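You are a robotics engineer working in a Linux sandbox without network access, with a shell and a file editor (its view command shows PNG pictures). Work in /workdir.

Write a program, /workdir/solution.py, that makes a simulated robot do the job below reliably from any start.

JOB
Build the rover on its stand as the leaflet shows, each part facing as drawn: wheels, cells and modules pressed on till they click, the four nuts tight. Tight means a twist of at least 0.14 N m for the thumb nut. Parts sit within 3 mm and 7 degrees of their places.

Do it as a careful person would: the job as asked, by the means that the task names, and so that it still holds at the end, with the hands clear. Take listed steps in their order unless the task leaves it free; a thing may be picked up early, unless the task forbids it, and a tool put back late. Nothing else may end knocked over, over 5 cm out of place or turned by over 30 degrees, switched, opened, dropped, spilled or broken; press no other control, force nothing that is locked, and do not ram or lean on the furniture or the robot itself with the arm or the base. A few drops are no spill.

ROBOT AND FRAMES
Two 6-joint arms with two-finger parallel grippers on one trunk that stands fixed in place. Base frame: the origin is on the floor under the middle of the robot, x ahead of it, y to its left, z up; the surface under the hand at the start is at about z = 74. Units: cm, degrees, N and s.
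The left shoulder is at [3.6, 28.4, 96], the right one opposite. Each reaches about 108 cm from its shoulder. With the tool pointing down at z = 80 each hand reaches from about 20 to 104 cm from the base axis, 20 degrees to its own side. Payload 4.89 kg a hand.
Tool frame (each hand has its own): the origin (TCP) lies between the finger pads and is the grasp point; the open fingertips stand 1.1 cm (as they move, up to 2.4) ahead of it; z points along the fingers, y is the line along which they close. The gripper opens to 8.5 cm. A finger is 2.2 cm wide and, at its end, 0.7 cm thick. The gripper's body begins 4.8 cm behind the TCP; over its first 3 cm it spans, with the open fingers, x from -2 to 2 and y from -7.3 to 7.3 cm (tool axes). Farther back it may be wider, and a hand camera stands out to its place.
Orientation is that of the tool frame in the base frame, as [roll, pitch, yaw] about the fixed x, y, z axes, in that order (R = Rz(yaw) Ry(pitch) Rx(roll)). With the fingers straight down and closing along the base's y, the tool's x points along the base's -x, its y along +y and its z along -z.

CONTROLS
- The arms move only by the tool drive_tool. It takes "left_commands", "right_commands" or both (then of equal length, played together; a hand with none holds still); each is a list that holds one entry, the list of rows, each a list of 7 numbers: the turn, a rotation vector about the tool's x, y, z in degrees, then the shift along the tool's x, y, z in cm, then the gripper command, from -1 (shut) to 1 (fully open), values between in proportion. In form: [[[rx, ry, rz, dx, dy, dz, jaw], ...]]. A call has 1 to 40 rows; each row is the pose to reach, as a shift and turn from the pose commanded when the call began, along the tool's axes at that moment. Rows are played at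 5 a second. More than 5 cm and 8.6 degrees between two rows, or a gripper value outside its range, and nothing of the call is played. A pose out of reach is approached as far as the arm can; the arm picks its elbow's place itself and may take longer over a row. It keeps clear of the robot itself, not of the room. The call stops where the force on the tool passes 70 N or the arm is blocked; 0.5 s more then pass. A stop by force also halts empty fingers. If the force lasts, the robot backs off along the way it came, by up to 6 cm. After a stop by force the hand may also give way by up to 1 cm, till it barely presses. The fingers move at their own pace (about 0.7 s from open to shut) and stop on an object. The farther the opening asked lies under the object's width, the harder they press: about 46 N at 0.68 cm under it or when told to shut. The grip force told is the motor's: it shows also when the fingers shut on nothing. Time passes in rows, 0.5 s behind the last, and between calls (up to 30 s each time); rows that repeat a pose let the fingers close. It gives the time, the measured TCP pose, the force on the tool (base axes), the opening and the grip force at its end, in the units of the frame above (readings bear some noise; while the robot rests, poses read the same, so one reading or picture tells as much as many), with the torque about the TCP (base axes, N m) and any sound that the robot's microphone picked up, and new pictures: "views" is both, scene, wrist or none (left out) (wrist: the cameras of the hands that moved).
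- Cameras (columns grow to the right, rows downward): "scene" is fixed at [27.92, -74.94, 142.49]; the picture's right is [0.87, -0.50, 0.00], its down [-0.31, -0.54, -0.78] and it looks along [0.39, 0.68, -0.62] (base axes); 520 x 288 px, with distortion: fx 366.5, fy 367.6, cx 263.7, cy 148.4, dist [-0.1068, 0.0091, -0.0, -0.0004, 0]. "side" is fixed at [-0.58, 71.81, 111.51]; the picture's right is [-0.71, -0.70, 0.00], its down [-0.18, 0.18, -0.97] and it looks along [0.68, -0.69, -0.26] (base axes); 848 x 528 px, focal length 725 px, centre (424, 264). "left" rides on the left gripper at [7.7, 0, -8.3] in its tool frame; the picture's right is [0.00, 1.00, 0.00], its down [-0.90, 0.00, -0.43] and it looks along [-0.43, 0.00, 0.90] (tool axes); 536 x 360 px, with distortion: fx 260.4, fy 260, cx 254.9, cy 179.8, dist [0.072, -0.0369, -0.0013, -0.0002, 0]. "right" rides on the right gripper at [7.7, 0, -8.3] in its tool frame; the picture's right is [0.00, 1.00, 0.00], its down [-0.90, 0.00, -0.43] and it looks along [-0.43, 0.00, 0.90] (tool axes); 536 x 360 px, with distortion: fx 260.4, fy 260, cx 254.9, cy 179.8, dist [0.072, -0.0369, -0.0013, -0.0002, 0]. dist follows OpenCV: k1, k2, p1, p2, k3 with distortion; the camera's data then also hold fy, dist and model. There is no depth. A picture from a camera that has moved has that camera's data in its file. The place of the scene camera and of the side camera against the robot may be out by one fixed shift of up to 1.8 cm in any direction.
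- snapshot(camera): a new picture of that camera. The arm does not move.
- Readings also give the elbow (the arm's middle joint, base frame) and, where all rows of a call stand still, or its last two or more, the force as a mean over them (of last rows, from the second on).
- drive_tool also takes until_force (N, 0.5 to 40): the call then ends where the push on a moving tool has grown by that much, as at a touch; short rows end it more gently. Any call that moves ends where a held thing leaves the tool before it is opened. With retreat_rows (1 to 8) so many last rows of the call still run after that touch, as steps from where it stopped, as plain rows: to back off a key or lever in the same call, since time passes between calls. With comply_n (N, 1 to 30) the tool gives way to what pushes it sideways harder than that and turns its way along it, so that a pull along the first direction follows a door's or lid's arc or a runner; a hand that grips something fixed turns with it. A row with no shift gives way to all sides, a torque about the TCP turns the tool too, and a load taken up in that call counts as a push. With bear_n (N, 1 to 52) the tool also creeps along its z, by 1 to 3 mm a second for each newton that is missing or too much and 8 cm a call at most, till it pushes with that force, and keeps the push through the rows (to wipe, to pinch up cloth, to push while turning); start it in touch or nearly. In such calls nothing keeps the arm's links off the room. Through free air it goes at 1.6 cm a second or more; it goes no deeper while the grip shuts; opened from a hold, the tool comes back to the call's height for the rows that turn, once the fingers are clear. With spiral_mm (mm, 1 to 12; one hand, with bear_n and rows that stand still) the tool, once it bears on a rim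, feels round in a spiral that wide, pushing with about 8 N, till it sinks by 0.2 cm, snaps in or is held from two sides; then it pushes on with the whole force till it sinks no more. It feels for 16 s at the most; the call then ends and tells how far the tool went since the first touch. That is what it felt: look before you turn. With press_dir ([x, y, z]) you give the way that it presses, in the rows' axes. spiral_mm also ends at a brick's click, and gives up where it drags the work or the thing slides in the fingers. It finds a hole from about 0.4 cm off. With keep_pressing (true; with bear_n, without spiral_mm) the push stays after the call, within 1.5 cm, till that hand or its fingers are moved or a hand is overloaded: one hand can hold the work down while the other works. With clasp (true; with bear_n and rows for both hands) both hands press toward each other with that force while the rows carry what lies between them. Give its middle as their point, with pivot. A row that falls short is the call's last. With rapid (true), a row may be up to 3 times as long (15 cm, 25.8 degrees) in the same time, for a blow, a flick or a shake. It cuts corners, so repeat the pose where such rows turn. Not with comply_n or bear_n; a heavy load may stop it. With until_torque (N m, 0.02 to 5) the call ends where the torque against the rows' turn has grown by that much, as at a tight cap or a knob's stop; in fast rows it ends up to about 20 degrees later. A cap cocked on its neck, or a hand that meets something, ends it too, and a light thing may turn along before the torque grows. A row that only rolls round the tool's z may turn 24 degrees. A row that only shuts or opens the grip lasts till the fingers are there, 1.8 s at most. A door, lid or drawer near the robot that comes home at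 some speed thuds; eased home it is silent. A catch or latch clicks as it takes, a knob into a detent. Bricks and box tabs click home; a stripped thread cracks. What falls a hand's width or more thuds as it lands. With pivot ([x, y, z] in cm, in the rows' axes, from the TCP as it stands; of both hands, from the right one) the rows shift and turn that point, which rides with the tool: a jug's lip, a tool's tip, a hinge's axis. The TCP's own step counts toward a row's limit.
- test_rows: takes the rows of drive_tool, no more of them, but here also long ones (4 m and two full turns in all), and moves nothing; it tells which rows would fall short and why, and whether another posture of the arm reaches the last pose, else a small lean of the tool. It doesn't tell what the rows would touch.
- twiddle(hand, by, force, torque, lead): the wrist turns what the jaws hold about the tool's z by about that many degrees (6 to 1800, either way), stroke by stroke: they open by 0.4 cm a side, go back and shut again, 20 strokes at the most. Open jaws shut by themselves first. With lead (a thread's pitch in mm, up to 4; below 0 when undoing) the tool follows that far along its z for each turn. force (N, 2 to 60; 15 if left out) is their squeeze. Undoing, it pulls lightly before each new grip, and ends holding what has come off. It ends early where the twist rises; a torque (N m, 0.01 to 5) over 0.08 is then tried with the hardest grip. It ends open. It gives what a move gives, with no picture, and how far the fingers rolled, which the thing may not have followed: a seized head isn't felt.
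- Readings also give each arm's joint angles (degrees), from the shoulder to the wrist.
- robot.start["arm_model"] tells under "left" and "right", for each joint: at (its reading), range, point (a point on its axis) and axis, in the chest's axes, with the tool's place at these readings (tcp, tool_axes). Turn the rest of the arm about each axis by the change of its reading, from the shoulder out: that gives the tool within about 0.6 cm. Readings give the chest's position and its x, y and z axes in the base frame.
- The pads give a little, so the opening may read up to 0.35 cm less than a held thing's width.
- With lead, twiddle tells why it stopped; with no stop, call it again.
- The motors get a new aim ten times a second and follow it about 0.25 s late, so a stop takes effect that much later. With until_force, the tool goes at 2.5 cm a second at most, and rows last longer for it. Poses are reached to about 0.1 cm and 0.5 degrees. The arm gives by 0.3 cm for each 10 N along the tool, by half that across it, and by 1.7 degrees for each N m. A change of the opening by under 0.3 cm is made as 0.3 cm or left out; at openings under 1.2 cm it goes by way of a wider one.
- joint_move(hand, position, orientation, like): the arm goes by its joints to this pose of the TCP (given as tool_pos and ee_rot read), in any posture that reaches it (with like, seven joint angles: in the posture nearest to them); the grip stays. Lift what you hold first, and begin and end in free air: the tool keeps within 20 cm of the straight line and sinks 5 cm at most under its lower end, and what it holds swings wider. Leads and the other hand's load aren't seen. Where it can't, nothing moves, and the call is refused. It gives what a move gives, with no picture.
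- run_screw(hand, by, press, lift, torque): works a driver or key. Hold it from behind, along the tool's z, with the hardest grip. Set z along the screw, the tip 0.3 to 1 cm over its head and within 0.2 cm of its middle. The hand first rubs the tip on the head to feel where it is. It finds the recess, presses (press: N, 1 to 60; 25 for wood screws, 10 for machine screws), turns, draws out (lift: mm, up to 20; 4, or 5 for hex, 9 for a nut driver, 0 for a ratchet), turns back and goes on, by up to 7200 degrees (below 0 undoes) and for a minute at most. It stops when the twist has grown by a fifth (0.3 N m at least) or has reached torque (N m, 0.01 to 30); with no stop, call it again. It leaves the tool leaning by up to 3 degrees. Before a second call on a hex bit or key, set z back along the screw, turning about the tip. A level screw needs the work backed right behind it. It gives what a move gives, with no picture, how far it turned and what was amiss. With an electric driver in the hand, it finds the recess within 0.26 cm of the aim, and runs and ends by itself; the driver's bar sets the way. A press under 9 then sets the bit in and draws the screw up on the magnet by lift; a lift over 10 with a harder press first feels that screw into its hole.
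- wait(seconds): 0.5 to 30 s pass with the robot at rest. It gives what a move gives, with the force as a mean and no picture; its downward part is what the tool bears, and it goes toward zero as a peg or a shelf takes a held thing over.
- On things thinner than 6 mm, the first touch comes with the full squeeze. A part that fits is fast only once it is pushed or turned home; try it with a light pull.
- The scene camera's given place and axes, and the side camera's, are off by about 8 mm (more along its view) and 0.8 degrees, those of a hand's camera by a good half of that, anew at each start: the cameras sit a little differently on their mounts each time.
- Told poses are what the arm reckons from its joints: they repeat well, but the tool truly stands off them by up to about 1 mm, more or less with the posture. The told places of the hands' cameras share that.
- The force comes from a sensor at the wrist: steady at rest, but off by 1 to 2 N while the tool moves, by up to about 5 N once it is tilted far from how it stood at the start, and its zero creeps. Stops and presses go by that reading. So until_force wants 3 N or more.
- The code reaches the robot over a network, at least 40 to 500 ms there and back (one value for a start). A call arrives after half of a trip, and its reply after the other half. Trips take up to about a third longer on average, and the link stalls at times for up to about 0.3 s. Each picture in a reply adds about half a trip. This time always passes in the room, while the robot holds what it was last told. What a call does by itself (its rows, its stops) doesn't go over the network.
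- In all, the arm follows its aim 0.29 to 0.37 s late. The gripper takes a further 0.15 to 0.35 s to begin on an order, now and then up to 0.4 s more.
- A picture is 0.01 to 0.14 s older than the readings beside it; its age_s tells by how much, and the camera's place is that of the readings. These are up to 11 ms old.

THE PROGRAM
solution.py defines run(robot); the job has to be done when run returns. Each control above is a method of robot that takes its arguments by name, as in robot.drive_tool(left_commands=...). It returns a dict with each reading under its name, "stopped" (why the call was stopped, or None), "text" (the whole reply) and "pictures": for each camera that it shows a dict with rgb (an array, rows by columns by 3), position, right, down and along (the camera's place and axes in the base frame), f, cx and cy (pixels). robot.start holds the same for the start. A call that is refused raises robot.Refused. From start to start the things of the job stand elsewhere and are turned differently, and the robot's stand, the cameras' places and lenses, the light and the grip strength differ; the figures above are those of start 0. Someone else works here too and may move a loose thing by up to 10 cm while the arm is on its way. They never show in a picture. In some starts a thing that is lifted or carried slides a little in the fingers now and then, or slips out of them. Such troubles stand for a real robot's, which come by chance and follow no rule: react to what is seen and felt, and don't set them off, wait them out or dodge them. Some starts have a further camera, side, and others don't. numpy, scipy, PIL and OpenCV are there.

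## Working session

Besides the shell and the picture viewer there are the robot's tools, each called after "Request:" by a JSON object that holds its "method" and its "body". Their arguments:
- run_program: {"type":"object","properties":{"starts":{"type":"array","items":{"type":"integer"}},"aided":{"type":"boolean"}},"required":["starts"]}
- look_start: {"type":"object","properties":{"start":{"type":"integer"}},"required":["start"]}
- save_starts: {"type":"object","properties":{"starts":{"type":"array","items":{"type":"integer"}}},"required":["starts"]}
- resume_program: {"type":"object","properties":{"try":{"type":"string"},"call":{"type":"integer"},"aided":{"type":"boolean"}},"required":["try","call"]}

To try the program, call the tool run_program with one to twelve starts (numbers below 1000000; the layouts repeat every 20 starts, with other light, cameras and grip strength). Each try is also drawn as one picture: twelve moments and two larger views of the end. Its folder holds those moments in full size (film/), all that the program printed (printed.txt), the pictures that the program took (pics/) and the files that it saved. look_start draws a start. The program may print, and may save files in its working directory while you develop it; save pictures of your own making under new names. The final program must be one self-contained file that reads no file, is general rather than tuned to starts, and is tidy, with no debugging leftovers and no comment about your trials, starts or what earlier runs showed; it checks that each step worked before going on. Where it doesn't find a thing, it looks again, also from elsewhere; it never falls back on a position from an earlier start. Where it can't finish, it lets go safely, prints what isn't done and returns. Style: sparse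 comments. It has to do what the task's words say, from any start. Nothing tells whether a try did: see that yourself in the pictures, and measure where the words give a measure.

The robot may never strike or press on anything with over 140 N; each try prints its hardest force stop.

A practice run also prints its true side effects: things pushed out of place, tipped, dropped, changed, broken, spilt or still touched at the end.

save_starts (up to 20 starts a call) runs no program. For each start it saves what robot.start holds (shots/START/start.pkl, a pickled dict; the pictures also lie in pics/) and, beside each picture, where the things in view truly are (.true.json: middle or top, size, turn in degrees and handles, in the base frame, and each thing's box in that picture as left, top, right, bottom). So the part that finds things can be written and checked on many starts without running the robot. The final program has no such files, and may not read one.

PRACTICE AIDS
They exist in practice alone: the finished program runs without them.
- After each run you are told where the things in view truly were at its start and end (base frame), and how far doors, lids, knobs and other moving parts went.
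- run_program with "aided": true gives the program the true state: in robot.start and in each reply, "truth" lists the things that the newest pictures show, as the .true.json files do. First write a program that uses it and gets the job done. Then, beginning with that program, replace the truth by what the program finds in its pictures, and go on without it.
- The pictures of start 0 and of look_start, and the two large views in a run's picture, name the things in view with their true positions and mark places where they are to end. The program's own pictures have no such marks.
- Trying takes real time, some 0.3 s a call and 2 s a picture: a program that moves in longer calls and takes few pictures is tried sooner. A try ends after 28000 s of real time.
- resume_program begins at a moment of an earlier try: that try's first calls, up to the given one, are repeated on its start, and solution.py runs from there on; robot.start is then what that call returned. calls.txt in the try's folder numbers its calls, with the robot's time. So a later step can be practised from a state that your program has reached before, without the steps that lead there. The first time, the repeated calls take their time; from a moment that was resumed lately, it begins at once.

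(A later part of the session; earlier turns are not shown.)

```bash
cd /workdir && cat src/j_build.py
```

```text
# ---------------------------------------------------------------- building

TWIST = 0.2
THREAD = 0.58
OFFSETS = 0.14 * np.array([(0, 0), (1, 0), (-1, 0), (0, 1), (0, -1), (2, 0), (-2, 0), (1, 1), (-1, -1), (1, -1), (-1, 1)])
SWEEPS = ((((0, 8), (-12, 14), (-12, 38), (10, 38), (10, 18)), 0), (((0, 0), (-10, 25), (8, 25), (0, 45)), 60))


class Hold:
    """A part in a hand; its pose is in the tool's frame."""

    def __init__(self, bench, hand, part, width):
        self.bench, self.hand, self.kind, self.width = bench, hand, part.kind, width
        self.origin, self.grasp = Place(part.kind, part.pose), hand.pose
        axis, _, middle, _ = min(self.kind.grips, key=lambda grip: abs(grip[1] - width))
        held = inverse(hand.pose) @ part.pose
        same = max(self.kind.same, key=lambda same: abs((held @ same)[1, :3] @ axis))
        closing = (held @ same)[:3, :3] @ axis
        squared = swing(closing, Y * np.sign(closing[1])) @ moved(held, (0, 0, 0))
        squared = moved(squared, apply(held @ same, middle) * (1, 0, 1) - apply(squared @ same, middle))
        view = hand.look()
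        self.first, self.support = self.measure(view, squared)
        self.pose = self.start = self.measure(view, squared, (0.3, 1, 0.3), (0.05, 0.02, 0.03), 0.015)[0]

    def measure(self, view, pose, degrees=(0.3, 4, 0.3), cm=(0.2, 0.02, 0.2), sizing=0.0):
        belief = stiffness(degrees, cm, view.tool[:3, :3])
        found, support = fit(self.kind.shape, view.tool @ pose, [view], self.bench.scenery(), belief, ROUGH[2:] + FINE, sizing=sizing)
        return inverse(view.tool) @ found, support

    def review(self, view):
        """Follows the part if it has slid in the fingers."""
        downs = [unit(-tool[2, :3] * (1, 0, 1)) for tool in (self.grasp, view.tool)]
        fits = [self.measure(view, shift(slide * down) @ self.first) for slide in (0.35, 0.7, 1.05) for down in downs]
        found, support = max([self.measure(view, self.first)] + [(pose, 0.6 * support) for pose, support in fits], key=lambda fit: fit[1])
        before, after = (apply(pose, self.kind.middle) for pose in (self.first, found))
        aside = np.linalg.norm(np.cross(after - before, unit(before - CAMERA[:3, 3])))
        log('review', dtw(self.first, found), 'aside %.3f' % aside, round(support, 2), round(self.support, 2))
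        if aside > (0.15 if self.kind.name == 'wheel' else 0.08) or gap(self.first, found)[1] > 3:
            self.pose = found @ inverse(self.first) @ self.start

    @property
    def skin(self):
        return apply(self.pose, self.kind.skin)

    @property
    def lasts(self):
        return self.hand.opening > self.width - 0.6 and self.hand.read('grip_force') > 10


class Builder(Worker):
    def __init__(self, robot):
        super().__init__(robot)
        self.hold, self.done, self.doubted = None, [], []
        self.lost, self.given_up = None, 0

    def build(self):
        self.settle_in()
        for stage in STAGES:
            self.complete(stage)

    def complete(self, stage):
        """Puts in the parts of one stage of the leaflet, with new grips and new tries as needed."""
        setbacks = 0
        for _ in range(90):
            steps = [step for step in stage if step not in self.done]
            if not steps:
                return
            try:
                self.advance(steps)
            except Setback as setback:
                print(f'{stage[0].kind.name}: {setback}')
                log('SETBACK', setback)
                self.let_go()
                setbacks += 4 if 'in sight' in str(setback) else 1
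                if setbacks > 8 + 2 * len(stage):
                    break
        raise Setback(f'the {stage[0].kind.name} could not be put in')

    def look_for_missing(self):
        """Looks where a part was lost, then all over the table, till all are accounted for."""
        bench, lost, self.lost = self.bench, self.lost, None
        if lost is not None and bench.missing():
            bench.update(self.look_round(lost))
        for places, heading in SWEEPS:
            if bench.missing():
                bench.update(self.sweep(places, heading))
        log('LOOKED; missing', [k.name for k in KINDS.values() if bench.wanted(k)])

    def advance(self, steps):
        """One look or one carry toward doing one of the steps."""
        bench = self.bench
        if bench.missing() > self.given_up or not any(part.kind is steps[0].kind for part in bench.loose):
            self.look_for_missing()
        self.given_up = bench.missing()
        for other in hemmed_in(bench, self.hands):
            part, hop = plan(bench, [other], None, self.hands)
            log('hemmed in', other.kind.name, show(other.pose), part)
            if hop.hand:
                self.carry(part, hop)
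                return
            if self.loosen(part):
                return
        step, parts = self.choose(steps)
        seat = step.seat(bench)
        part, hop = plan(bench, parts, seat, self.hands)
        if hop.hand:
            if self.carry(part, hop) and hop.target.place is seat:
                self.confirm(hop.hand, step)
        elif not self.loosen(part):
            bench.loose.remove(part)
            self.lost = part.middle
            raise Setback('no grip is free')

    def loosen(self, part):
        """One look or one push toward freeing a part that can't be gripped; returns False if no push would help."""
        bench, push = self.bench, shove(self.bench, part, self.hands)
        hand = push.hand
        log('shove', part.kind.name, show(part.pose), *((hand.name, round(push.cost, 2), show(push.start), '->', show(push.end)) if hand else ()))
        if hand is None:
            return False
        if hand not in part.views:
            self.inspect(hand, part, lean_and_heading(push.start)[1])
            return True
        bench.failed.append(push.start)
        self.travel(hand, shift(0, 0, 4) @ push.start, jaw=SHUT)
        bench.loose.remove(part)
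        self.lost = part.middle
        if hand.go(push.start, step=0.5, until_force=5):
            raise Setback('the fingers met something')
        hand.go(push.end, step=0.3, until_force=8)
        self.lost = self.lost + (hand.pose - push.start)[:3, 3]
        back = shift(0.4 * unit((push.start - push.end)[:3, 3])) @ hand.aim
        hand.go(back, shift(0, 0, 4) @ back, step=0.75)
        return True

    def choose(self, steps):
        """The handiest step, and the loose parts that would do for it, the handiest first."""
        bench, kind = self.bench, steps[0].kind
        parts = [part for part in bench.loose if part.kind is kind]
        if not parts:
            raise Setback('none is in sight')
        if len(steps) == 1:
            return steps[0], parts
        sources = [Stop(Place(kind, part.pose), Room(bench, [part]), self.hands) for part in parts]
        targets = [Stop(step.seat(bench), Room(bench, parts), self.hands) for step in steps]
        distances = np.array([[gap(part.pose, target.place.pose)[0] for part in parts] for target in targets])
        efforts = np.array([[min(best_hop(source, target).cost, 9) - 0.5 * bool(part.views) for part, source in zip(parts, sources)]
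                            for target in targets]) + 0.005 * distances - 9 * (distances < 1.5)
        best = efforts.min(1).argmin()
        return steps[best], [parts[i] for i in efforts[best].argsort()]

    def carry(self, part, hop):
        """Takes the part along the hop, if that hand has had a close look at it; else it looks, and returns False."""
        place = hop.target.place
        log('plan', part.kind.name, show(part.pose), hop.hand.name, round(hop.cost, 2), show(hop.start), '->', show(hop.end), 'seat' if place.host else 'layover')
        if hop.hand not in part.views:
            self.inspect(hop.hand, part, lean_and_heading(hop.start)[1])
            return False
        self.pick(part, hop)
        if not (place.host and np.all(np.less(place.misfit(part.pose), (place.depth + 0.1, 12)))):
            hop.hand.go(shift(3 * way_out(hop.start)) @ hop.hand.aim, step=0.75)
            self.bring(place, hop.end)
        try:
            self.put(place, hop.end)
        except Setback:
            # A part that only has to lie there may have slipped into its place.
            if place.fastening or not place.host or not self.hold or self.hold.lasts:
                raise
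            self.let_go()
        return True

    def inspect(self, hand, part, heading):
        """Decides anew from close pictures how the part lies."""
        bench = self.bench
        views = self.close_look(hand, part, heading)
        bench.loose.remove(part)
        known = list(bench.loose)
        bench.update(views, [part])
        for found in bench.loose:
            distance = np.linalg.norm(found.middle - part.middle)
            if found not in known and found.kind is part.kind and distance < 2.5:
                if found.kind.name == 'wheel':
                    views = self.find_hub(hand, found, views)
                bench.level(found, views)
                found.pose, found.views = found.kind.squared(found.pose), {**(part.views if distance < 0.5 else {}), hand: views}
                log('inspected', found.kind.name, dtw(part.pose, found.pose), show(found.pose), np.round(found.rate, 2))
                return
        self.lost = part.middle
        raise Setback(f'the {part.kind.name} is not where it was')

    def pick(self, part, hop):
        bench, hand, up = self.bench, hop.hand, way_out(hop.start)
        play = next((play for play in (1.4, 1.0, 0.7) if hop.source.room.clearance(hop.start, hop.width + play, hop.width) > 0.15), PLAY)
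        views, planned = part.views[hand], part.pose
        for other in bench.loose:
            other.views = {}
        bench.failed.append(hop.start)
        self.travel(hand, shift(4.5 * up) @ hop.start, jaw=hop.width + play)
        view = hand.look()
        if not bench.shows(part, [view]):
            bench.failed.pop()
            bench.update([view])
            self.lost = part.middle
            raise Setback(f'the {part.kind.name} is not where it was')
        bench.level(part, views + [view])
        log('regrasp fit', dtw(planned, part.pose))
        grasp = part.pose @ inverse(planned) @ hop.start
        if hand.go(shift(2.5 * up) @ grasp, grasp, step=0.5, until_force=5) and gap(hand.pose, grasp)[0] > 0.5:
            raise Setback('the fingers met something')
        log('at grasp', dtw(grasp, hand.pose))
        if abs(hand.grip(0) - hop.width + 0.1) > 0.35:
            raise Setback('the grip missed')
        bench.failed.pop()
        bench.loose.remove(part)
        self.hold = Hold(bench, hand, part, hop.width)
        log('hold', show(self.hold.pose), 'pre', dtw(inverse(hand.pose) @ part.pose, self.hold.pose), 'free', dtw(self.hold.pose, self.hold.first), round(self.hold.support, 2))

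    def bring(self, place, planned):
        """Takes what is held to just outside the place."""
        hold = self.hold
        end = place.nearest(planned @ hold.pose) @ inverse(hold.pose)
        self.travel(hold.hand, shift(place.out * (place.depth + HOVER)) @ end, load=hold.skin)

    def put(self, place, planned):
        """Sets what is held in the place, trying a little aside if it won't go in, and lets go."""
        hold, hand = self.hold, self.hold.hand
        goal = place.nearest(planned @ hold.pose)
        across = unit(np.cross(place.out, goal[:3, 3] - apply(planned, CAMERA[:3, 3])))
        for offset in OFFSETS @ (np.cross(across, place.out), across):
            view, hand.tare = hand.look(), hand.read('force')
            hold.review(view)
            if place.host:
                move = self.bench.realign(place.host, [view], [hold.kind.shape.at(view.tool @ hold.pose)])
                goal, planned = move @ goal, move @ planned
            end = shift(offset) @ goal @ inverse(hold.pose)
            if self.enter(hand, place, end):
                break
            log('MISS', offset)
            hand.go(shift(place.out * (place.depth + HOVER)) @ end, step=0.4)
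        else:
            self.bench.failed.append(planned)
            raise Setback('it does not go in')
        if place.fastening == 'thread':
            self.screw(hand, shift(offset) @ planned)
        else:
            hand.ease(place.out)
        if not place.host:
            self.bench.loose.append(Part(hold.kind, hand.pose @ hold.pose))
        self.hold = None
        hand.grip(hold.width + (1.4 if place.fastening == 'thread' else PLAY))
        hand.go(shift(4.5 * way_out(hand.aim)) @ hand.aim, step=0.75)

    @staticmethod
    def enter(hand, place, end):
        """One try to push the part home, or a nut onto its thread; returns whether it got there."""
        out, clicks, hand.clicked = place.out, place.fastening == 'click', False

        def short():
            log('    left %.2f F %.1f' % ((hand.pose - end)[:3, 3] @ out, hand.force @ out), dtw(end, hand.pose), hand.clicked)
            return (hand.pose - end)[:3, 3] @ out

        if short() > place.depth + 0.4:
            if not hand.go(shift(out * (place.depth + 0.3)) @ end, step=0.3, until_force=7):
                hand.push(shift(out * max(place.depth - 0.3, -0.1)) @ end, until_force=15 if place.depth else 7)
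            if not place.depth:
                return True
            if not clicks and short() > 0.2 and hand.force @ out > 4:
                return False
        if place.fastening == 'thread':
            hand.push(shift(out * min(short(), THREAD - 0.15)) @ end)
            return True
        if place.depth > 1 and hand.force @ out < 4:
            hand.push(shift(out * 0.4) @ end, step=0.25, until_force=8)
        for _ in range(16):
            left, force = short(), hand.force @ out
            if hand.clicked if clicks else left < 0.12:
                return True
            if force > (50 if left < place.catch else 11):
                break
            hand.push(shift(-out * (0.5 if left < place.catch else np.clip(left + 0.05, 0.2, 0.45) if force < 4 else 0.25)) @ hand.aim)
        return not clicks and short() < 0.2

    def screw(self, hand, end):
        """Runs the nut down till it is tight."""
        level, width = moved(end, (*end[:2, 3], hand.pose[2, 3])), self.hold.width
        if np.any(np.greater(gap(hand.pose, level), (0.12, 2))) or hand.pose[2, 3] > end[2, 3] + THREAD + 0.15:
            hand.grip(width + 0.8)
            hand.go(shift(0, 0, THREAD) @ end, step=0.3)
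        self.hold = None
        for _ in range(5):
            stopped = hand.call('twiddle', hand=hand.name, by=1500, force=20, torque=TWIST, lead=1.0) or ''
            hand.forget_aim()
            hand.jaw = max(hand.opening, width + 0.8)
            log('twiddle', dtw(end, hand.pose))
            if 'torque asked' in stopped:
                return
            if 'nothing' in stopped:
                break
        self.lost = end[:3, 3]
        raise Setback('it does not get tight')

    def confirm(self, hand, step):
        """Checks in close pictures that the part sits in its place."""
        bench, seat = self.bench, step.seat(self.bench)
        part = Part(seat.kind, seat.pose)
        bench.built.append(part)
        try:
            views = self.close_look(hand, part, lean_and_heading(hand.aim)[1])
        finally:
            bench.built.remove(part)
        bench.realign(bench.built[0], views, [part.shape])
        seat = step.seat(bench)
        part.pose, support = fit(part.kind.shape, seat.pose, views, bench.scenery(), stiffness(5, 0.3), ROUGH[1:] + FINE, sizing=0.01)
        log('CHECK', seat.kind.name, dtw(seat.pose, part.pose), np.round(seat.misfit(part.pose), 2), round(support, 2), bench.shows(part, views))
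        if support < (0.2 if bench.shows(part, views) else 0.3):
            bench.update(views)
            self.lost = seat.middle
            raise Setback('it is not in its place')
        if np.any(np.greater(seat.misfit(part.pose), (0.45, 10) if seat.fastening or step in self.doubted else (0.25, 6))):
            self.doubted.append(step)
            part.stays_free = True
            bench.loose.append(part)
            raise Setback('it does not sit right')
        part.pose = seat.pose
        if any(later.host is part.kind for later in ORDER):
            part.pose = fit(part.kind.shape, seat.pose, views, bench.scenery(), stiffness((0.1, 0.1, 1), (0.1, 0.1, 0.03)), sizing=0.005)[0]
        bench.built.append(part)
        bench.ground = bench.survey_ground()
        self.done.append(step)

    def let_go(self):
        """Puts back what is still held, and takes the hands out of the work."""
        hold = self.hold
        if hold:
            self.lost = hold.hand.pose[:3, 3]
        if hold and hold.lasts:
            with contextlib.suppress(Setback):
                self.bring(hold.origin, hold.grasp)
                self.put(hold.origin, hold.grasp)
        if self.hold and hold.lasts:
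            with contextlib.suppress(Setback):
                hold.hand.go(moved(hold.hand.aim, (*hold.hand.aim[:2, 3], TABLE)), step=0.4, until_force=4)
        self.hold = None
        for hand in self.hands:
            with contextlib.suppress(Setback):
                if hand.jaw == 0:
                    hand.grip(hand.opening + 1)
                if hand.pose[2, 3] < TABLE + 13:
                    hand.go(shift(4.5 * way_out(hand.aim)) @ hand.aim, step=0.75)

    def withdraw(self):
        self.let_go()
        for hand in self.hands if self.bench else ():
            with contextlib.suppress(Setback):
                self.move(hand, hand.park)
                self.move(hand, moved(DOWN, (50, 26 * hand.side, 108)))


def run(robot):
    builder = Builder(robot)
    try:
        builder.build()
        print('The rover is built.')
    except Setback as setback:
        print(f'Stopped: {setback}. Not in place:', ', '.join(step.kind.name for step in ORDER if step not in builder.done))
    finally:
        builder.withdraw()
```

```bash
cd /workdir && cat src/a_geometry.py src/b_colours.py | cut -c1-220
```

```text
"""Builds the rover on its stand, in the leaflet's order.

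Parts are modelled as unions of boxes and cylinders and found by fitting these models to the
hand cameras' pictures. Grasps are planned against the same models. Units: cm, degrees, N.
"""
import contextlib
import copy
import functools
import itertools
import re

import cv2
import numpy as np
from numpy.linalg import inv as inverse
from scipy.sparse.csgraph import dijkstra
from scipy.spatial import ConvexHull, cKDTree
from scipy.spatial.transform import Rotation

X, Y, Z = np.eye(3)
HANDS = ('left', 'right')
TABLE = 74.0


# ---------------------------------------------------------------- geometry

def unit(v):
    return v / np.maximum(np.linalg.norm(v, axis=-1, keepdims=True), 1e-12)


def frame(rotation=np.eye(3), origin=(0, 0, 0)):
    pose = np.eye(4)
    pose[:3, :3], pose[:3, 3] = rotation, origin
    return pose


def shift(*vector):
    return frame(origin=np.hstack(vector))


def spin(axis, degrees):
    return frame(Rotation.from_rotvec(unit(np.asarray(axis, float)) * degrees, degrees=True).as_matrix())


def apply(pose, points):
    return np.asarray(points, float) @ pose[:3, :3].T + pose[:3, 3]


def moved(pose, origin):
    return frame(pose[:3, :3], origin)


def twisted(pose, twist):
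    """The pose turned about its own origin by twist[:3] (radians, base axes) and shifted by twist[3:]."""
    return frame(Rotation.from_rotvec(twist[:3]).as_matrix() @ pose[:3, :3], pose[:3, 3] + twist[3:])


def twist_between(start, end):
    return np.r_[Rotation.from_matrix(end[:3, :3] @ start[:3, :3].T).as_rotvec(), end[:3, 3] - start[:3, 3]]


def gap(a, b):
    """Distance and angle between two poses."""
    twist = twist_between(a, b)
    return np.linalg.norm(twist[3:]), np.degrees(np.linalg.norm(twist[:3]))


def angle(a, b):
    return np.degrees(np.arccos(np.clip(unit(a) @ unit(b), -1, 1)))


def swing(source, target):
    """The least turn that takes one direction into another."""
    axis = np.cross(source, target)
    if np.linalg.norm(axis) < 1e-9:
        axis = np.cross(source, X if abs(unit(source)[0]) < 0.9 else Y)
    return spin(axis, angle(source, target))


def spaced(length, step):
    """Evenly spread values in (-1, 1) for a stretch of that length."""
    count = max(1, int(np.ceil(length / step)))
    return (np.arange(count) + 0.5) / count * 2 - 1


def box(material, xs, ys, zs):
    low, high = np.sort([xs, ys, zs]).T
    return [(False, (low + high) / 2, np.eye(3), (high - low) / 2, MATERIALS.index(material))]


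def rod(material, radius, xs, ys, zs):
    """A cylinder along the one coordinate that is given as a pair."""
    spans = [np.atleast_1d(s) for s in (xs, ys, zs)]
    along = int(np.argmax([len(s) for s in spans]))
    axes = np.roll(np.eye(3), along + 1, axis=0)
    half = np.array([radius, radius, np.ptp(spans[along]) / 2])
    return [(True, np.array([s.mean() for s in spans]), axes, half, MATERIALS.index(material))]


def both(half, middle=0.0):
    return middle - half, middle + half


def plate(material, half_x, half_y, radius, zs):
    prims = box(material, both(half_x), both(half_y - radius), zs) + box(material, both(half_x - radius), both(half_y), zs)
    for x, y in itertools.product(both(half_x - radius), both(half_y - radius)):
        prims += rod(material, radius, x, y, zs)
    return prims


def walls(material, xs, ys, zs, thickness):
    """Four walls round the opening xs by ys."""
    (x0, x1), (y0, y1), t = sorted(xs), sorted(ys), thickness
    return (box(material, (x0 - t, x0), (y0 - t, y1 + t), zs) + box(material, (x1, x1 + t), (y0 - t, y1 + t), zs)
            + box(material, (x0 - t, x1 + t), (y0 - t, y0), zs) + box(material, (x0 - t, x1 + t), (y1, y1 + t), zs))


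class Shape:
    """A union of boxes and cylinders (round ones lie along their own z)."""

    def __init__(self, round_, centre, axes, half, material):
        self.round, self.centre, self.axes, self.half, self.material = round_, centre, axes, half, material

    @classmethod
    def of(cls, prims):
        return cls(*(np.array(column) for column in zip(*prims)))

    @classmethod
    def union(cls, shapes):
        return cls(*(np.concatenate(column) for column in zip(*(s.columns() for s in shapes))))

    def columns(self):
        return self.round, self.centre, self.axes, self.half, self.material

    def __len__(self):
        return len(self.round)

    def __getitem__(self, chosen):
        return Shape(*(column[chosen] for column in self.columns()))

    def at(self, pose):
        return Shape(self.round, apply(pose, self.centre), pose[:3, :3] @ self.axes, self.half, self.material)

    def points(self, index, local):
        """Points given in units of their primitives' half sizes."""
        return self.centre[index] + np.einsum('nij,nj->ni', self.axes[index], local * self.half[index])

    def distance(self, points):
        """Signed distance of each point from the shape."""
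        local = np.abs((points[None] - self.centre[:, None]) @ self.axes)
        out = local - self.half[:, None]
        out[self.round, :, 0] = np.hypot(local[self.round, :, 0], local[self.round, :, 1]) - self.half[self.round, :1]
        out[self.round, :, 1] = -1e3
        beyond = np.maximum(out, 0)
        deepest = np.maximum(np.maximum(out[..., 0], out[..., 1]), out[..., 2])
        return (np.sqrt(np.einsum('mni,mni->mn', beyond, beyond)) + np.minimum(deepest, 0)).min(0)

    def cast(self, eye, rays):
        """For unit rays from the eye: distance to the first hit, its primitive (-1: none) and its normal."""
        count = len(rays)
        depth, index, normal = np.full(count, np.inf), np.full(count, -1), np.zeros((count, 3))
        offset = self.centre - eye
        reach = np.einsum('mi,mi->m', offset, offset) - np.einsum('mi,mi->m', self.half, self.half)
        prim, ray = np.nonzero(offset @ rays.T > np.where(reach > 0, np.sqrt(np.abs(reach)), -np.inf)[:, None])
        origin = np.einsum('mi,mij->mj', -offset, self.axes)[prim]
        way = np.einsum('ni,nij->nj', rays[ray], self.axes[prim])
        way[np.abs(way) < 1e-9] = 1e-9
        half, is_round = self.half[prim], self.round[prim]
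        middle, spread = -origin / way, half / np.abs(way)
        o, w = origin[is_round, :2], way[is_round, :2]
        square = np.einsum('ni,ni->n', w, w)
        centre = -np.einsum('ni,ni->n', o, w) / square
        chord = centre ** 2 - (np.einsum('ni,ni->n', o, o) - half[is_round, 0] ** 2) / square
        middle[is_round, :2] = centre[:, None]
        spread[is_round, :2] = np.where(chord > 0, np.sqrt(np.abs(chord)), -1.0)[:, None]
        enter = middle - spread
        face, near = enter.argmax(1), enter.max(1)
        hits = np.nonzero((near < (middle + spread).min(1)) & (near > 0))[0]
        hits = hits[np.argsort(-near[hits])]
        first = np.full(count, -1)
        first[ray[hits]] = hits
        seen = first >= 0
        hits = first[seen]
        local = -np.eye(3)[face[hits]] * np.sign(way[hits])
        side = is_round[hits] & (face[hits] < 2)
        local[side] = unit((origin[hits] + way[hits] * near[hits, None])[side] * (1, 1, 0))
        depth[seen], index[seen] = near[hits], prim[hits]
        normal[seen] = np.einsum('nij,nj->ni', self.axes[prim[hits]], local)
        return depth, index, normal

    def creases(self, step):
        """Samples along the box edges and cylinder rims: primitive, local place, local direction."""
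        rows = []
        for i, half in enumerate(self.half):
            if self.round[i]:
                a = np.pi * spaced(max(2 * np.pi * half[0], 10 * step), step)
                for z in (-1, 1) if half[2] > 0.02 else (1,):
                    rows.append(np.c_[a * 0 + i, np.cos(a), np.sin(a), a * 0 + z, -np.sin(a), np.cos(a), a * 0])
                continue
            for k in range(3):
                t = spaced(2 * half[k], step)
                for a, b in itertools.product((-1, 1), repeat=2) if half[k] > 0.06 else ():
                    place = np.roll(np.c_[t, t * 0 + a, t * 0 + b], k, axis=1)
                    rows.append(np.c_[t * 0 + i, place, np.tile(np.eye(3)[k], (len(t), 1))])
        return np.vstack(rows)

    def outlines(self, eye, step):
        """Samples along the cylinders' sides as the eye sees them, in the form of creases()."""
        rows = [np.zeros((0, 7))]
        for i in np.nonzero(self.round & (self.half[:, 2] > 0.06))[0]:
            x, y, _ = (eye - self.centre[i]) @ self.axes[i]
            if np.hypot(x, y) > 1.5 * self.half[i, 0]:
                t = spaced(2 * self.half[i, 2], step)
                for a in both(np.arccos(self.half[i, 0] / np.hypot(x, y)), np.arctan2(y, x)):
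                    rows.append(np.c_[t * 0 + i, t * 0 + np.cos(a), t * 0 + np.sin(a), t, t * 0, t * 0, t * 0 + 1])
        return np.vstack(rows)

    def skin(self, step):
        """Points that cover the outer surface, edges included."""
        index, local = [], []
        for i, half in enumerate(self.half):
            x, y, z = (np.linspace(-1, 1, int(np.ceil(2 * h / step)) + 1) for h in half)
            if self.round[i]:
                a = np.pi * spaced(max(2 * np.pi * half[0], 8 * step), step)
                grid = np.array([(np.cos(b), np.sin(b), c) for b in a for c in z]
                                + [(p, q, c) for p in x for q in y for c in (-1, 1) if p * p + q * q < 0.9])
            else:
                grid = np.stack(np.meshgrid(x, y, z), -1).reshape(-1, 3)
                grid = grid[np.abs(grid).max(1) > 0.999]
            index.append(np.full(len(grid), i))
            local.append(grid)
        points = self.points(np.concatenate(index), np.vstack(local))
        points = points[np.concatenate([self.distance(p) for p in np.array_split(points, len(points) // 2000 + 1)]) > -0.02]
        return points[np.unique(np.round(points / (0.4 * step)), axis=0, return_index=True)[1]]


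# ---------------------------------------------------------------- models

# Per material, in hundredths: the colour of an upward face against the table's, then two clusters
# of its tints (share, mean, lower triangle of the covariance's root).
LOOKS = {
    'table': ((100, 100, 100), (1, -61, 1, 0, 24, -1, 2, 0, 0, 3), (99, 10, 0, 0, 14, 0, 2, 1, 0, 2)),
    'black': ((48, 41, 47), (78, -69, 10, 7, 31, 1, 4, 3, 1, 5), (22, -94, 15, -5, 33, 1, 19, 8, -1, 13)),
    'deck': ((68, 61, 75), (97, -33, 9, 17, 15, 0, 2, 1, 0, 2), (3, -88, 6, 2, 34, 1, 9, 0, -5, 5)),
    'grey': ((124, 112, 129), (56, 27, 10, 13, 13, 0, 2, 1, 0, 2), (44, -32, 7, 4, 22, 1, 6, 1, 0, 4)),
    'steel': ((135, 124, 142), (57, 29, 9, 13, 25, -1, 3, 2, -2, 4), (43, -24, 8, 1, 15, 0, 8, 1, 1, 4)),
    'white': ((158, 142, 158), (62, 28, 10, 8, 21, 0, 3, 3, -2, 4), (38, -12, 10, 0, 20, -1, 4, 2, 0, 4)),
    'red': ((151, 55, 55), (71, -24, 88, -1, 20, -5, 10, 2, -2, 3), (29, -55, 59, -1, 41, -18, 20, 6, 0, 5)),
    'orange': ((178, 89, 46), (60, -12, 60, -53, 16, -4, 6, 8, -6, 7), (40, -63, 67, -66, 16, -3, 7, 7, -17, 9)),
    'wood': ((143, 110, 88), (39, 26, 19, -15, 10, 0, 7, 1, -3, 4), (61, 10, 28, -21, 19, 0, 3, 2, -2, 3)),
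    'yellow': ((155, 125, 58), (70, 1, 22, -69, 25, -7, 7, 27, -10, 19), (30, -59, 33, -66, 25, -13, 16, 27, -17, 21)),
    'brass': ((133, 102, 42), (34, 0, 13, -28, 44, -4, 5, 19, -13, 16), (66, -56, 32, -82, 40, -2, 4, 14, -8, 16)),
    'pcb': ((38, 86, 57), (23, -7, -19, -9, 36, 14, 9, 12, 4, 4), (77, -54, -62, -34, 16, 1, 15, 1, 5, 3)),
    'teal': ((50, 106, 117), (33, -69, -57, 3, 15, -1, 13, 1, -2, 4), (67, -11, -59, 9, 14, 3, 11, 1, -1, 2)),
    'blue': ((57, 80, 155), (90, -7, -29, 60, 16, 3, 6, -2, -3, 3), (10, -57, -24, 50, 25, 3, 8, -3, -10, 5)),
    'purple': ((97, 55, 132), (64, -21, 51, 81, 19, 0, 6, 0, 6, 5), (36, -18, 34, 56, 35, 0, 10, 0, 14, 6))}
MATERIALS = list(LOOKS)
PALETTE = np.array([look[0] for look in LOOKS.values()]) / 100
```

```bash
cd /workdir && cat src/c_models.py src/d_vision.py
```

```text
# The stand's frame: origin on the table under the chassis' middle, the motors toward +x.
# A part's frame has the stand's axes when the part is in its place (the left one of a pair).
FLOOR, DECK_TOP = 2.6, 6.6
STUDS = ((8.4, 4.6), (8.4, -4.6), (-8.2, 4.0), (-8.2, -4.0))
STUD_TOP = 7.55
CELL_ROWS = (-2.4, -5.6)
HOLDER_TOP = 1.2


def chassis_prims():
    def up(height):
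        return FLOOR, FLOOR + height

    prims = plate('red', 9.5, 6.0, 1.1, (FLOOR - 0.4, FLOOR))
    for x, y in STUDS:
        prims += rod('red', 0.27, x, y, (FLOOR, 5.7)) + rod('steel', 0.29, x, y, (5.7, 7.2)) + rod('steel', 0.19, x, y, (7.2, STUD_TOP))
    for s in (-1, 1):
        prims += walls('red', (0.28, 6.92), (s * 3.58, s * 5.63), up(0.7), 0.31)
        prims += box('red', (0.2, 2.8), (s * 3.27, s * 3.58), up(2.0))
        for xs in ((0.2, 1.1), (1.9, 2.8)):
            prims += box('red', xs, (s * 5.63, s * 5.94), up(2.0))
        for x in CELL_ROWS:
            prims += box('yellow' if s < 0 else 'black', both(0.9, x), (s * 3.35, s * 3.8), up(1.7))
            for k in (-1, 1):
                prims += box('black', (x + k * 0.98, x + k * 1.25), (s * 2.23, s * 2.88), up(1.1))
    for x in CELL_ROWS:
        prims += box('black', both(0.6, x), both(3.35), up(0.14))
    return prims


def trays_shape():
    """The stand, the module holder, the cell rack and the wheel chocks."""
    prims = box('wood', (-4.2, 10.2), (-26.3, -12.7), (0, HOLDER_TOP)) + box('wood', (-6.17, 2.23), (14.65, 23.45), (0, 0.35))
    prims += box('wood', (-3.0, 9.0), both(3.2), (0, FLOOR - 0.4))
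    for x in (2.0, 6.2):
        prims += rod('steel', 0.29, x, 0, (FLOOR - 0.4, FLOOR + 0.8))
    for x, y, half_x, half_y in ((7.2, -17.3, 0.35, 1.85), (-0.6, -23.7, 0.45, 0.45), (-0.6, -16.9, 0.3, 0.75), (7.2, -23.9, 0.3, 0.85)):
        prims += box('black', both(half_x, x), both(half_y, y), both(0.01, HOLDER_TOP))
    for x, y in itertools.product((-5.23, -3.37, -0.63, 1.23), (16.45, 21.65)):
        prims += box('black', both(0.17, x), both(0.37, y), (0.35, 0.7))
    for y in (-23.5, 23.5):
        prims += box('wood', (-17.2, -10.8), both(2.2, y), (0, 0.4))
        for x in (-15.7, -11.9):
            prims += box('black', both(0.2, x), both(1.0, y), (0.4, 1.1))
    return Shape.of(prims)


TRAYS = trays_shape()
LEAN = spin(Y, 24.5)
LEAFLET = Shape.of(box('white', (0, 0.3), both(21.1), (0, 29.8))).at(LEAN)
EASEL = Shape.union([Shape.of(box('white', (-0.15, 0.5), both(21.4), (-0.3, 30))).at(LEAN), Shape.of(box('grey', (0, 14), both(21.5), (0, 0.4)))])


def fingertip(opening):
    """How far the fingertips stand ahead of the TCP."""
    return np.sqrt(5.75 ** 2 - (opening / 2 - 0.55) ** 2) - 3.35


def finger_shape(opening, closed=None):
    """The fingers and their links in the tool frame; with closed, all that they sweep in closing so far."""
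    inner = opening if closed is None else closed
    tip, back = max(fingertip(opening), fingertip(inner)), fingertip(opening)
    prims = []
    for s in (-1, 1):
        for half_x, outer, zs in ((1.1, 0.7, (back - 3.8, tip)), (1.1, 1.25, (back - 3.8, tip - 0.65)),
                                  (1.5, 2.4, (back - 4.6, tip - 3.75)), (1.95, 4.0, (back - 7.5, tip - 4.35))):
            prims += box('black', both(half_x), (s * inner / 2, s * min(opening / 2 + outer, 7.5)), zs)
    return Shape.of(prims)


HAND_BODY = Shape.of(box('black', both(2.2), both(4.3), (-10, -4.7)) + box('black', both(2.2), both(7.5), (-10, -5.5))
                     + rod('black', 4.3, 0, 0, (-31, -8.8)) + box('black', (-6.1, 0), both(2.5), (-13, -8.0))
                     + box('black', (0, 10.5), both(2.0), (-13.2, -7.8)))


def turns(axis, count):
    return [spin(axis, 360 * k / count) for k in range(count)]


TWINS = {'deck': [spin(Z, 180)], 'board': [spin(Z, 180)], 'motor': turns(X, 4)[1:], 'nut': [shift(0, 0, 1.64) @ spin(X, 180)]}
STEADY = {'wheel': [Y, -Y, Z], 'cell': [X], 'sonar': [X, -X], 'radio': [X, Z], 'motor': [Z, -Z, Y], 'nut': [Z, X], 'spacer': [Z, X],
          'driver': [(-0.985, 0, 0.17), Z, -Z]}
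SPARE_GRIPS = {'cell': [(Y, 6.4, (0, 0.04, 0), (0.6, 0, 0.6))], 'spacer': [(Z, 3.6, (0, 0, 0), (0.5, 0.5, 0))],
               'nut': [(Z, 1.3, (0, 0, 0.63), (0.5, 0.5, 0))], 'motor': [(Z, 2.25, (-0.6, 0, 0), (1.1, 0.9, 0))],
               'sonar': [(X, 1.8, (-0.31, 0, 1.7), (0, 1.1, 0.7))], 'driver': [(Z, 2.3, (0, 0, 0.56), (0.2, 0.7, 0))],
               'wheel': [(Y, 2.1, (0, -0.08, 0), (1.0, 0, 1.0))]}
ASIDES = {'sonar': [0.4], 'radio': [0.4], 'driver': [0.4], 'motor': [0.4], 'nut': [0.45, 0.85], 'spacer': [0.7]}


class Kind:
    """A sort of part.

    same: turns that leave it alike; keys: the colours to look for;
    grips: (closing axis, width, middle of the gripped faces, their half sizes) in its frame; spare ones serve only to shift it.
    """

    def __init__(self, name, count, prims, keys, same, grips, axis=None):
        self.name, self.count, self.shape, self.same, self.axis = name, count, Shape.of(prims), same, axis
        self.grips, self.firm_widths = grips + SPARE_GRIPS.get(name, []), [grip[1] for grip in grips]
        self.keys = [MATERIALS.index(key) for key in keys]
        self.skin = self.shape.skin({'deck': 0.5, 'chassis': 0.3}.get(name, 0.25))
        self.middle = self.skin.mean(0)
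        self.radius = np.linalg.norm(self.skin - self.middle, axis=1).max()
        self.key_middle = self.skin[self.shape[np.isin(self.shape.material, self.keys)].distance(self.skin) < 0.02].mean(0)
        self.key_height = {'wheel': 3.0, 'spacer': 2.4, 'deck': 1.8, 'motor': 1.6}.get(name, 1.2)
        self.asides = [0] + [side * aside for aside in ASIDES.get(name, ()) for side in (-1, 1)]
        self.twins, self.steady = TWINS.get(name, []), [swing(np.array(up), Z) for up in STEADY.get(name, [Z])]
        self.least_patch = {'wheel': 2.5, 'driver': 0.3, 'nut': 0.6, 'spacer': 0.4}.get(name, 1.0)

    def squared(self, pose):
        """A round part's pose, turned about its axis so that its x lies level."""
        if self.axis is None:
            return pose
        axis = pose[:3, :3] @ self.axis
        level = unit(np.cross(axis, Z)) if abs(axis[2]) < 0.98 else unit(X - axis[0] * axis)
        return pose @ spin(self.axis, np.degrees(np.arctan2(np.cross(pose[:3, 0], level) @ axis, pose[:3, 0] @ level)))

    def turn_between(self, pose, others):
        """The least turn in degrees from one pose to each of the others."""
        traces = np.einsum('sij,...ij->s...', (pose @ np.array(self.same))[:, :3, :3], others[..., :3, :3])
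        return np.degrees(np.arccos(np.clip((traces.max(0) - 1) / 2, -1, 1)))


def deck_prims():
    prims = plate('deck', 9.5, 5.8, 1.1, (-0.4, 0)) + box('orange', both(0.45), both(2.5), (0, 2.37))
    for x, y, half_x, half_y in ((4.8, 0, 0.35, 1.85), (-4.2, 3.0, 0.45, 0.45), (-7.6, 0, 0.3, 0.76)):
        prims += walls('white', both(half_x, x), both(half_y, y), (0, 0.8), 0.3)
    for x, y in STUDS:
        prims += rod('black', 0.35, x, y, both(0.01))
    return prims


def board_prims():
    top = 0.96
    return (box('pcb', both(2.1), both(2.7), (0.8, top)) + box('black', both(1.98), both(2.58), (0, 0.8))
            + box('black', both(0.28), both(1.78), (-0.7, 0)) + walls('white', both(0.28, 0.6), both(0.82, 0.9), (top, top + 0.7), 0.31)
            + box('black', (-0.4, 0.9), (-2.1, -0.8), (top, top + 0.15)) + box('steel', (-2.05, -1.3), (0.82, 1.98), (top, top + 0.37))
            + rod('steel', 0.3, -1.4, -1.0, (top, top + 0.5)) + rod('steel', 0.3, -1.4, -1.9, (top, top + 0.5)))


def driver_prims():
    prims = (box('red', both(0.9), both(1.3), (0.6, 0.78)) + box('black', both(0.8), both(1.2), (0, 0.6))
             + box('black', both(0.23), both(0.78), (-0.58, 0)) + box('grey', both(0.7), both(0.8), (0.78, 0.98)))
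    for y in np.linspace(-0.72, 0.72, 5):
        prims += box('grey', both(0.7), both(0.08, y), (0.98, 1.7))
    return prims + box('black', both(0.66), both(0.7), (0.98, 1.66))


ONE = [np.eye(4)]
KINDS = {kind.name: kind for kind in (
    Kind('chassis', 1, chassis_prims(), ('red',), ONE, []),
    Kind('deck', 1, deck_prims(), ('orange',), ONE, [(X, 0.9, (0, 0, 1.4), (0, 2.5, 0.95))]),
    Kind('wheel', 2, rod('black', 2.77, 0, both(0.95), 0) + rod('brass', 2.17, 0, both(0.96), 0)
         + rod('brass', 0.58, 0, (-1.13, 0), 0) + rod('black', 0.25, 0, (-1.14, 0), 0),
         ('black', 'brass'), turns(Y, 24), [(X, 5.6, (0, 0, 0), (0, 1.0, 0.9))], Y),
    Kind('cell', 2, rod('purple', 0.88, 0, (-2.21, 3.21), 0) + rod('yellow', 0.88, 0, (-3.13, -2.21), 0),
         ('purple',), turns(Y, 24), [(X, 1.8, (0, 0, 0), (0, 1.1, 0.45))], Y),
    Kind('sonar', 1, box('blue', (-0.1, 0.58), both(2.19), (0.6, 2.78)) + box('black', both(0.58), both(1.1), (0, 0.6))
         + box('black', both(0.23), both(0.7), (-0.68, 0)) + rod('steel', 0.8, (-1.2, -0.1), 1.1, 1.7) + rod('steel', 0.8, (-1.2, -0.1), -1.1, 1.7),
         ('blue',), ONE, [(Y, 4.4, (0.24, 0, 1.7), (0.3, 0, 1.05))]),
    Kind('radio', 1, box('teal', both(0.97), both(0.97), (0, 1.58)) + box('black', both(0.39), both(0.39), (-0.68, 0))
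         + rod('brass', 0.3, 0, 0, (1.58, 2.0)) + rod('black', 0.27, 0, 0, (2.0, 4.45)),
         ('teal',), turns(Z, 4), [(X, 2.0, (0, 0, 0.8), (0, 0.9, 0.7))]),
    Kind('board', 1, board_prims(), ('pcb',), ONE, [(X, 4.2, (0, 0, 0.6), (0, 1.1, 0.35)), (Y, 5.4, (0, 0, 0.6), (1.1, 0, 0.35))]),
    Kind('motor', 2, box('grey', (-3.28, 0.92), both(1.0), both(1.12)) + rod('steel', 0.93, (0.92, 2.83), 0, 0)
         + rod('black', 0.93, (2.83, 3.24), 0, 0) + rod('brass', 0.26, -2.1, (1.0, 2.55), 0),
         ('grey',), ONE, [(Y, 2.0, (0.2, 0, 0), (0.7, 0, 1.1)), (X, 6.5, (0, 0, 0), (0, 0.8, 0.8))]),
    Kind('nut', 4, rod('brass', 1.055, 0, 0, (0.37, 1.27)) + rod('brass', 0.7, 0, 0, (0, 0.37)) + rod('black', 0.36, 0, 0, (-0.01, 1.28)),
         ('brass',), turns(Z, 24), [(X, 2.2, (0, 0, 0.8), (0, 0.15, 0.45))], Z),
    Kind('spacer', 4, rod('white', 0.69, 0, 0, both(1.79)) + rod('black', 0.33, 0, 0, both(1.8)),
         ('white',), [a @ b for a in turns(X, 2) for b in turns(Z, 24)], [(X, 1.4, (0, 0, 0), (0, 0.1, 1.1))], Z),
    Kind('driver', 1, driver_prims(), ('black', 'red'), turns(Z, 2),
         [(Y, 2.6, (0, 0, 0.45), (0.8, 0, 0.33)), (X, 1.8, (0, 0, 0.45), (0, 1.1, 0.33))]))}
CHASSIS = KINDS['chassis'].shape


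def placed(x, y, z, turn=np.eye(4)):
    return shift(x, y, z) @ turn


# For each step: the part, how deep it goes in, what makes it fast, what it sits on, and its places.
PLUG = 0.7
STEPS = (('motor', 2.0, None, 'chassis', [placed(3.6, 4.6, 3.76), placed(3.6, -4.6, 3.76, spin(X, 180))]),
         ('wheel', 0.95, 'click', 'chassis', [placed(1.5, 7.35, 3.76), placed(1.5, -7.35, 3.76, spin(Z, 180))]),
         ('cell', 1.6, 'click', 'chassis', [placed(x, 0, 3.74) for x in CELL_ROWS]),
         ('spacer', STUD_TOP - FLOOR, None, 'chassis', [placed(x, y, FLOOR + 1.8) for x, y in STUDS]),
         ('deck', STUD_TOP - DECK_TOP + 0.4, None, 'chassis', [placed(0, 0, DECK_TOP)]),
         ('nut', STUD_TOP - DECK_TOP, 'thread', 'chassis', [placed(x, y, DECK_TOP) for x, y in STUDS]),
         ('board', PLUG, 'click', 'deck', [placed(4.8, 0, 0.8)]),
         ('driver', 0.6, 'click', 'board', [placed(0.6, 0.9, 1.66)]),
         ('sonar', PLUG, 'click', 'deck', [placed(-7.6, 0, 0.8)]),
         ('radio', PLUG, 'click', 'deck', [placed(-4.2, 3.0, 0.8)]))
WIDE_SLOT = (7.2, -17.3)
SLOTS = {'board': [WIDE_SLOT], 'radio': [(-0.6, -23.7)], 'sonar': [WIDE_SLOT, (-0.6, -16.9)], 'driver': [WIDE_SLOT, (7.2, -23.9)]}


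# ---------------------------------------------------------------- vision

LUMA_WEIGHT = np.eye(3) - 0.5 / 3


def table_colour(image):
    small = cv2.resize(image, None, fx=0.25, fy=0.25, interpolation=cv2.INTER_AREA).reshape(-1, 3)
    red, green = np.log((small[:, 0] + 4) / (small[:, 2] + 4)), np.log((small[:, 1] + 4) ** 2 / (small[:, 0] + 4) / (small[:, 2] + 4))
    likely = (small[:, 1] > 55) & (green > 0.12) & (green < 0.6) & (np.abs(red) < 0.4)
    return np.median(small[likely], axis=0) if likely.sum() > 200 else np.array([150.0, 175.0, 150.0])


class View:
    """One hand picture, undistorted and scaled so that the table is (1, 1, 1)."""

    def __init__(self, picture, mount, tool, opening):
        self.mount, self.tool, self.opening = mount, tool, opening
        right, along = unit(np.asarray(picture['right'], float)), unit(np.asarray(picture['along'], float))
        down = unit(np.cross(along, right))
        self.told = frame(np.c_[np.cross(down, along), down, along], picture['position'])
        self.f, self.middle = picture['f'], np.array([picture['cx'], picture['cy']])
        lens = np.array([[self.f, 0, picture['cx']], [0, picture.get('fy', self.f), picture['cy']], [0, 0, 1]])
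        ideal = lens.copy()
        ideal[1, 1] = self.f
        rgb = np.asarray(picture['rgb'], np.float32)
        self.size = np.array(rgb.shape[1::-1])
        maps = cv2.initUndistortRectifyMap(lens, np.asarray(picture.get('dist', np.zeros(5)), float), None, ideal,
                                           tuple(self.size), cv2.CV_32FC1)
        valid = (maps[0] >= 0) & (maps[0] <= self.size[0] - 1), (maps[1] >= 0) & (maps[1] <= self.size[1] - 1)
        spans = np.nonzero(valid[0].mean(0) > 0.8)[0], np.nonzero(valid[1].mean(1) > 0.8)[0]
        self.low, self.high = np.array([span[[0, -1]] for span in spans]).T
        rgb = np.clip(cv2.remap(rgb, *maps, cv2.INTER_CUBIC, borderMode=cv2.BORDER_REPLICATE), 0, 255)
        self.table = table_colour(rgb)
        self.image = rgb / self.table.astype(np.float32)

    @property
    def pose(self):
        return self.told @ self.mount

    def project(self, points):
        local = apply(inverse(self.pose), points)
        return local[..., :2] / np.maximum(local[..., 2:], 0.5) * self.f + self.middle

    def rays(self, pixels):
        flat = (np.asarray(pixels, float) - self.middle) / self.f
        return unit(np.c_[flat, np.ones(len(flat))] @ self.pose[:3, :3].T)

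    def contains(self, pixels, border=0):
        return np.all((pixels >= self.low + border) & (pixels <= self.high - border), axis=-1)

    def hand(self):
        return finger_shape(self.opening).at(self.tool)


def shaded(material, normal):
    return PALETTE[material] * (0.56 + 0.44 * np.maximum(normal[:, 2:], -0.2))


class Edges:
    """The visible edges of a shape in one view, with the picture's evidence across each."""
    STEP = 0.5

    def __init__(self, view, shape, pose, scenery, reach):
        placed, eye = shape.at(pose), view.pose[:3, 3]
        step = 4.0 * np.linalg.norm(pose[:3, 3] - eye) / view.f
        rows = np.vstack([shape.creases(step), placed.outlines(eye, step)])
        index, local = rows[:, 0].astype(int), rows[:, 1:4]
        points = placed.points(index, local)
        pixels = view.project(points)
        tangent = view.project(points + 0.01 * np.einsum('nij,nj->ni', placed.axes[index], rows[:, 4:])) - pixels
        normal = unit(tangent[:, ::-1] * (1, -1))
        keep = view.contains(pixels, 4) & (np.linalg.norm(tangent, axis=1) > 0.01 / step) & (placed.distance(points) > -0.004)
        index, local, points, pixels, normal = (a[keep] for a in (index, local, points, pixels, normal))

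        world = Shape.union([placed, view.hand(), *scenery])
        probes = np.vstack([pixels + side * normal for side in (-0.3, 0.3, -1.3, 1.3)])
        depth, hit, facing = world.cast(eye, view.rays(probes))
        material = np.where(hit >= 0, world.material[hit], 0)
        facing[hit < 0] = 0.75 * Z
        colour = shaded(material, facing).reshape(4, -1, 3)
        depth, hit, facing, material = depth.reshape(4, -1), hit.reshape(4, -1), facing.reshape(4, -1, 3), material.reshape(4, -1)
        depth = depth - np.linalg.norm(points - eye, axis=1)
        depth[(hit == index) & placed.round[index] & (np.abs(local[:, 2]) < 0.999)] = 0
        own = (hit >= 0) & (hit < len(placed))
        keep = (depth[:2].min(0) > -0.25) & (own[:2] & (np.abs(depth[:2]) < 0.25)).any(0)
        keep &= ~((depth < -0.5) & ~own).any(0)
        keep &= (material[0] != material[1]) | (np.einsum('ni,ni->n', facing[0], facing[1]) < 0.7)
        contrast = (colour[1] + colour[3] - colour[0] - colour[2]) / 2 @ LUMA_WEIGHT
        keep &= np.linalg.norm(contrast, axis=1) > 0.05
        self.view, self.index, self.local, self.normal = view, index[keep], local[keep], normal[keep]
        self.points, self.pixels = shape.points(self.index, self.local), pixels[keep]
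        self.offsets = np.arange(-reach, reach + 0.01, self.STEP)
        self.peaks, self.places = self.evidence(unit(contrast[keep]) @ LUMA_WEIGHT)

    def evidence(self, expected):
        """Strength and place of each step in the expected sense along the normals."""
        if not len(expected):
            return np.zeros((2, 0, len(self.offsets)))
        line = np.arange(-3, len(self.offsets) + 3) * self.STEP + self.offsets[0]
        grid = self.pixels[:, None] + line[None, :, None] * self.normal[:, None]
        tangent = self.normal[:, None, ::-1] * (1, -1)
        profile = sum(cv2.remap(self.view.image, (grid + t * tangent).astype(np.float32), None, cv2.INTER_LINEAR,
                                borderMode=cv2.BORDER_REPLICATE) for t in (-1.2, 0, 1.2)) / 3
        profile = np.einsum('nsc,nc->ns', profile, expected)
        slope = (profile[:, 4:] - profile[:, :-4] + profile[:, 3:-1] - profile[:, 1:-3]) / 3
        before, here, after = slope[:, :-2], slope[:, 1:-1], slope[:, 2:]
        peaks = np.where((here > before) & (here >= after) & (here > 0.008), here, 0)
        fine = 0.5 * (before - after) / np.minimum(before - 2 * here + after, -1e-9)
        return peaks, self.offsets + self.STEP * np.clip(fine, -0.5, 0.5)

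    def match(self, points, sigma):
        """Residual in pixels, weight, and gradient by each point's place."""
        pose = self.view.pose
        pixels = self.view.project(points)
        miss = self.places - np.einsum('ni,ni->n', pixels - self.pixels, self.normal)[:, None]
        best = np.arange(len(miss)), (np.sqrt(self.peaks) * np.exp(-0.5 * (miss / (1.5 * sigma)) ** 2)).argmax(1)
        residual, strength = miss[best], self.peaks[best]
        weight = strength ** 2 / (strength ** 2 + 0.035 ** 2) / (1 + (residual / sigma) ** 2) ** 2
        slant = np.einsum('ni,ni->n', self.normal, (pixels - self.view.middle) / self.view.f)
        depth = (points - pose[:3, 3]) @ pose[:3, 2]
        return residual, weight, (np.c_[self.normal, -slant] * (self.view.f / depth)[:, None]) @ pose[:3, :3].T


ROUGH = ((14, 7.0), (9, 4.0), (6, 2.5))
FINE = ((4, 1.5), (2.5, 0.8), (2, 0.5))


def stiffness(degrees, cm, axes=np.eye(3)):
    """The weight of a belief that a pose is right within these spreads along the axes."""
    turn = np.kron(np.eye(2), axes)
    return turn @ np.diag(np.r_[np.radians(np.ones(3) * degrees), np.ones(3) * cm] ** -2.0) @ turn.T


def fit(shape, pose, views, scenery, belief, passes=FINE, calibrate=False, expected=None, sizing=0.0):
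    """Moves a shape onto the pictures' edges; returns its pose and the share of its edges that were found.

    belief ties the pose to the expected one. With calibrate, the camera's mount is corrected as well.
    sizing is the share by which the shape's size may be off, so that size doesn't pass for distance.
    """
    expected = pose if expected is None else expected
    size = 12 + 3 * len(views)
    prior = np.zeros((size, size))
    for k, view in enumerate(views):
        sight = sizing * (pose - view.pose)[:3, 3]
        prior[12 + 3 * k:15 + 3 * k, 12 + 3 * k:15 + 3 * k] = inverse(0.03 ** 2 * np.eye(3) + np.outer(sight, sight))
    prior[:6, :6] = belief
    prior[6:12, 6:12] = stiffness(0.7, (0.5, 0.5, 0.9)) if calibrate else stiffness(1e-4, 1e-5)
    drift, found = np.zeros((len(views), 3)), [np.zeros(1)]
    for reach, sigma in passes:
        edges = [Edges(view, shape, pose, scenery, reach) for view in views]
        for _ in range(3):
            state = np.r_[twist_between(expected, pose), twist_between(np.eye(4), views[0].mount) * calibrate, drift.ravel()]
            normal, pull, found = prior.copy(), -prior @ state, [np.zeros(1)]
            for k, seen in enumerate(edges):
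                if not len(seen.points):
                    continue
                points, told = apply(pose, seen.points), seen.view.told[:3, :3]
                residual, weight, gradient = seen.match(points + drift[k], sigma)
                slope = np.zeros((len(points), size))
                slope[:, :6] = np.c_[np.cross(points - pose[:3, 3], gradient), gradient]
                slope[:, 6:12] = -np.c_[np.cross(points - seen.view.pose[:3, 3], gradient) @ told, gradient @ told]
                slope[:, 12 + 3 * k:15 + 3 * k] = gradient
                normal += slope.T @ (slope * weight[:, None]) / sigma ** 2
                pull += slope.T @ (weight * residual) / sigma ** 2
                found.append(weight)
            step = np.linalg.solve(normal, pull)
            pose, drift = twisted(pose, step[:6]), drift + step[12:].reshape(-1, 3)
            if calibrate:
                views[0].mount[:] = twisted(views[0].mount, step[6:12])
    return pose, float(np.concatenate(found).mean())
```

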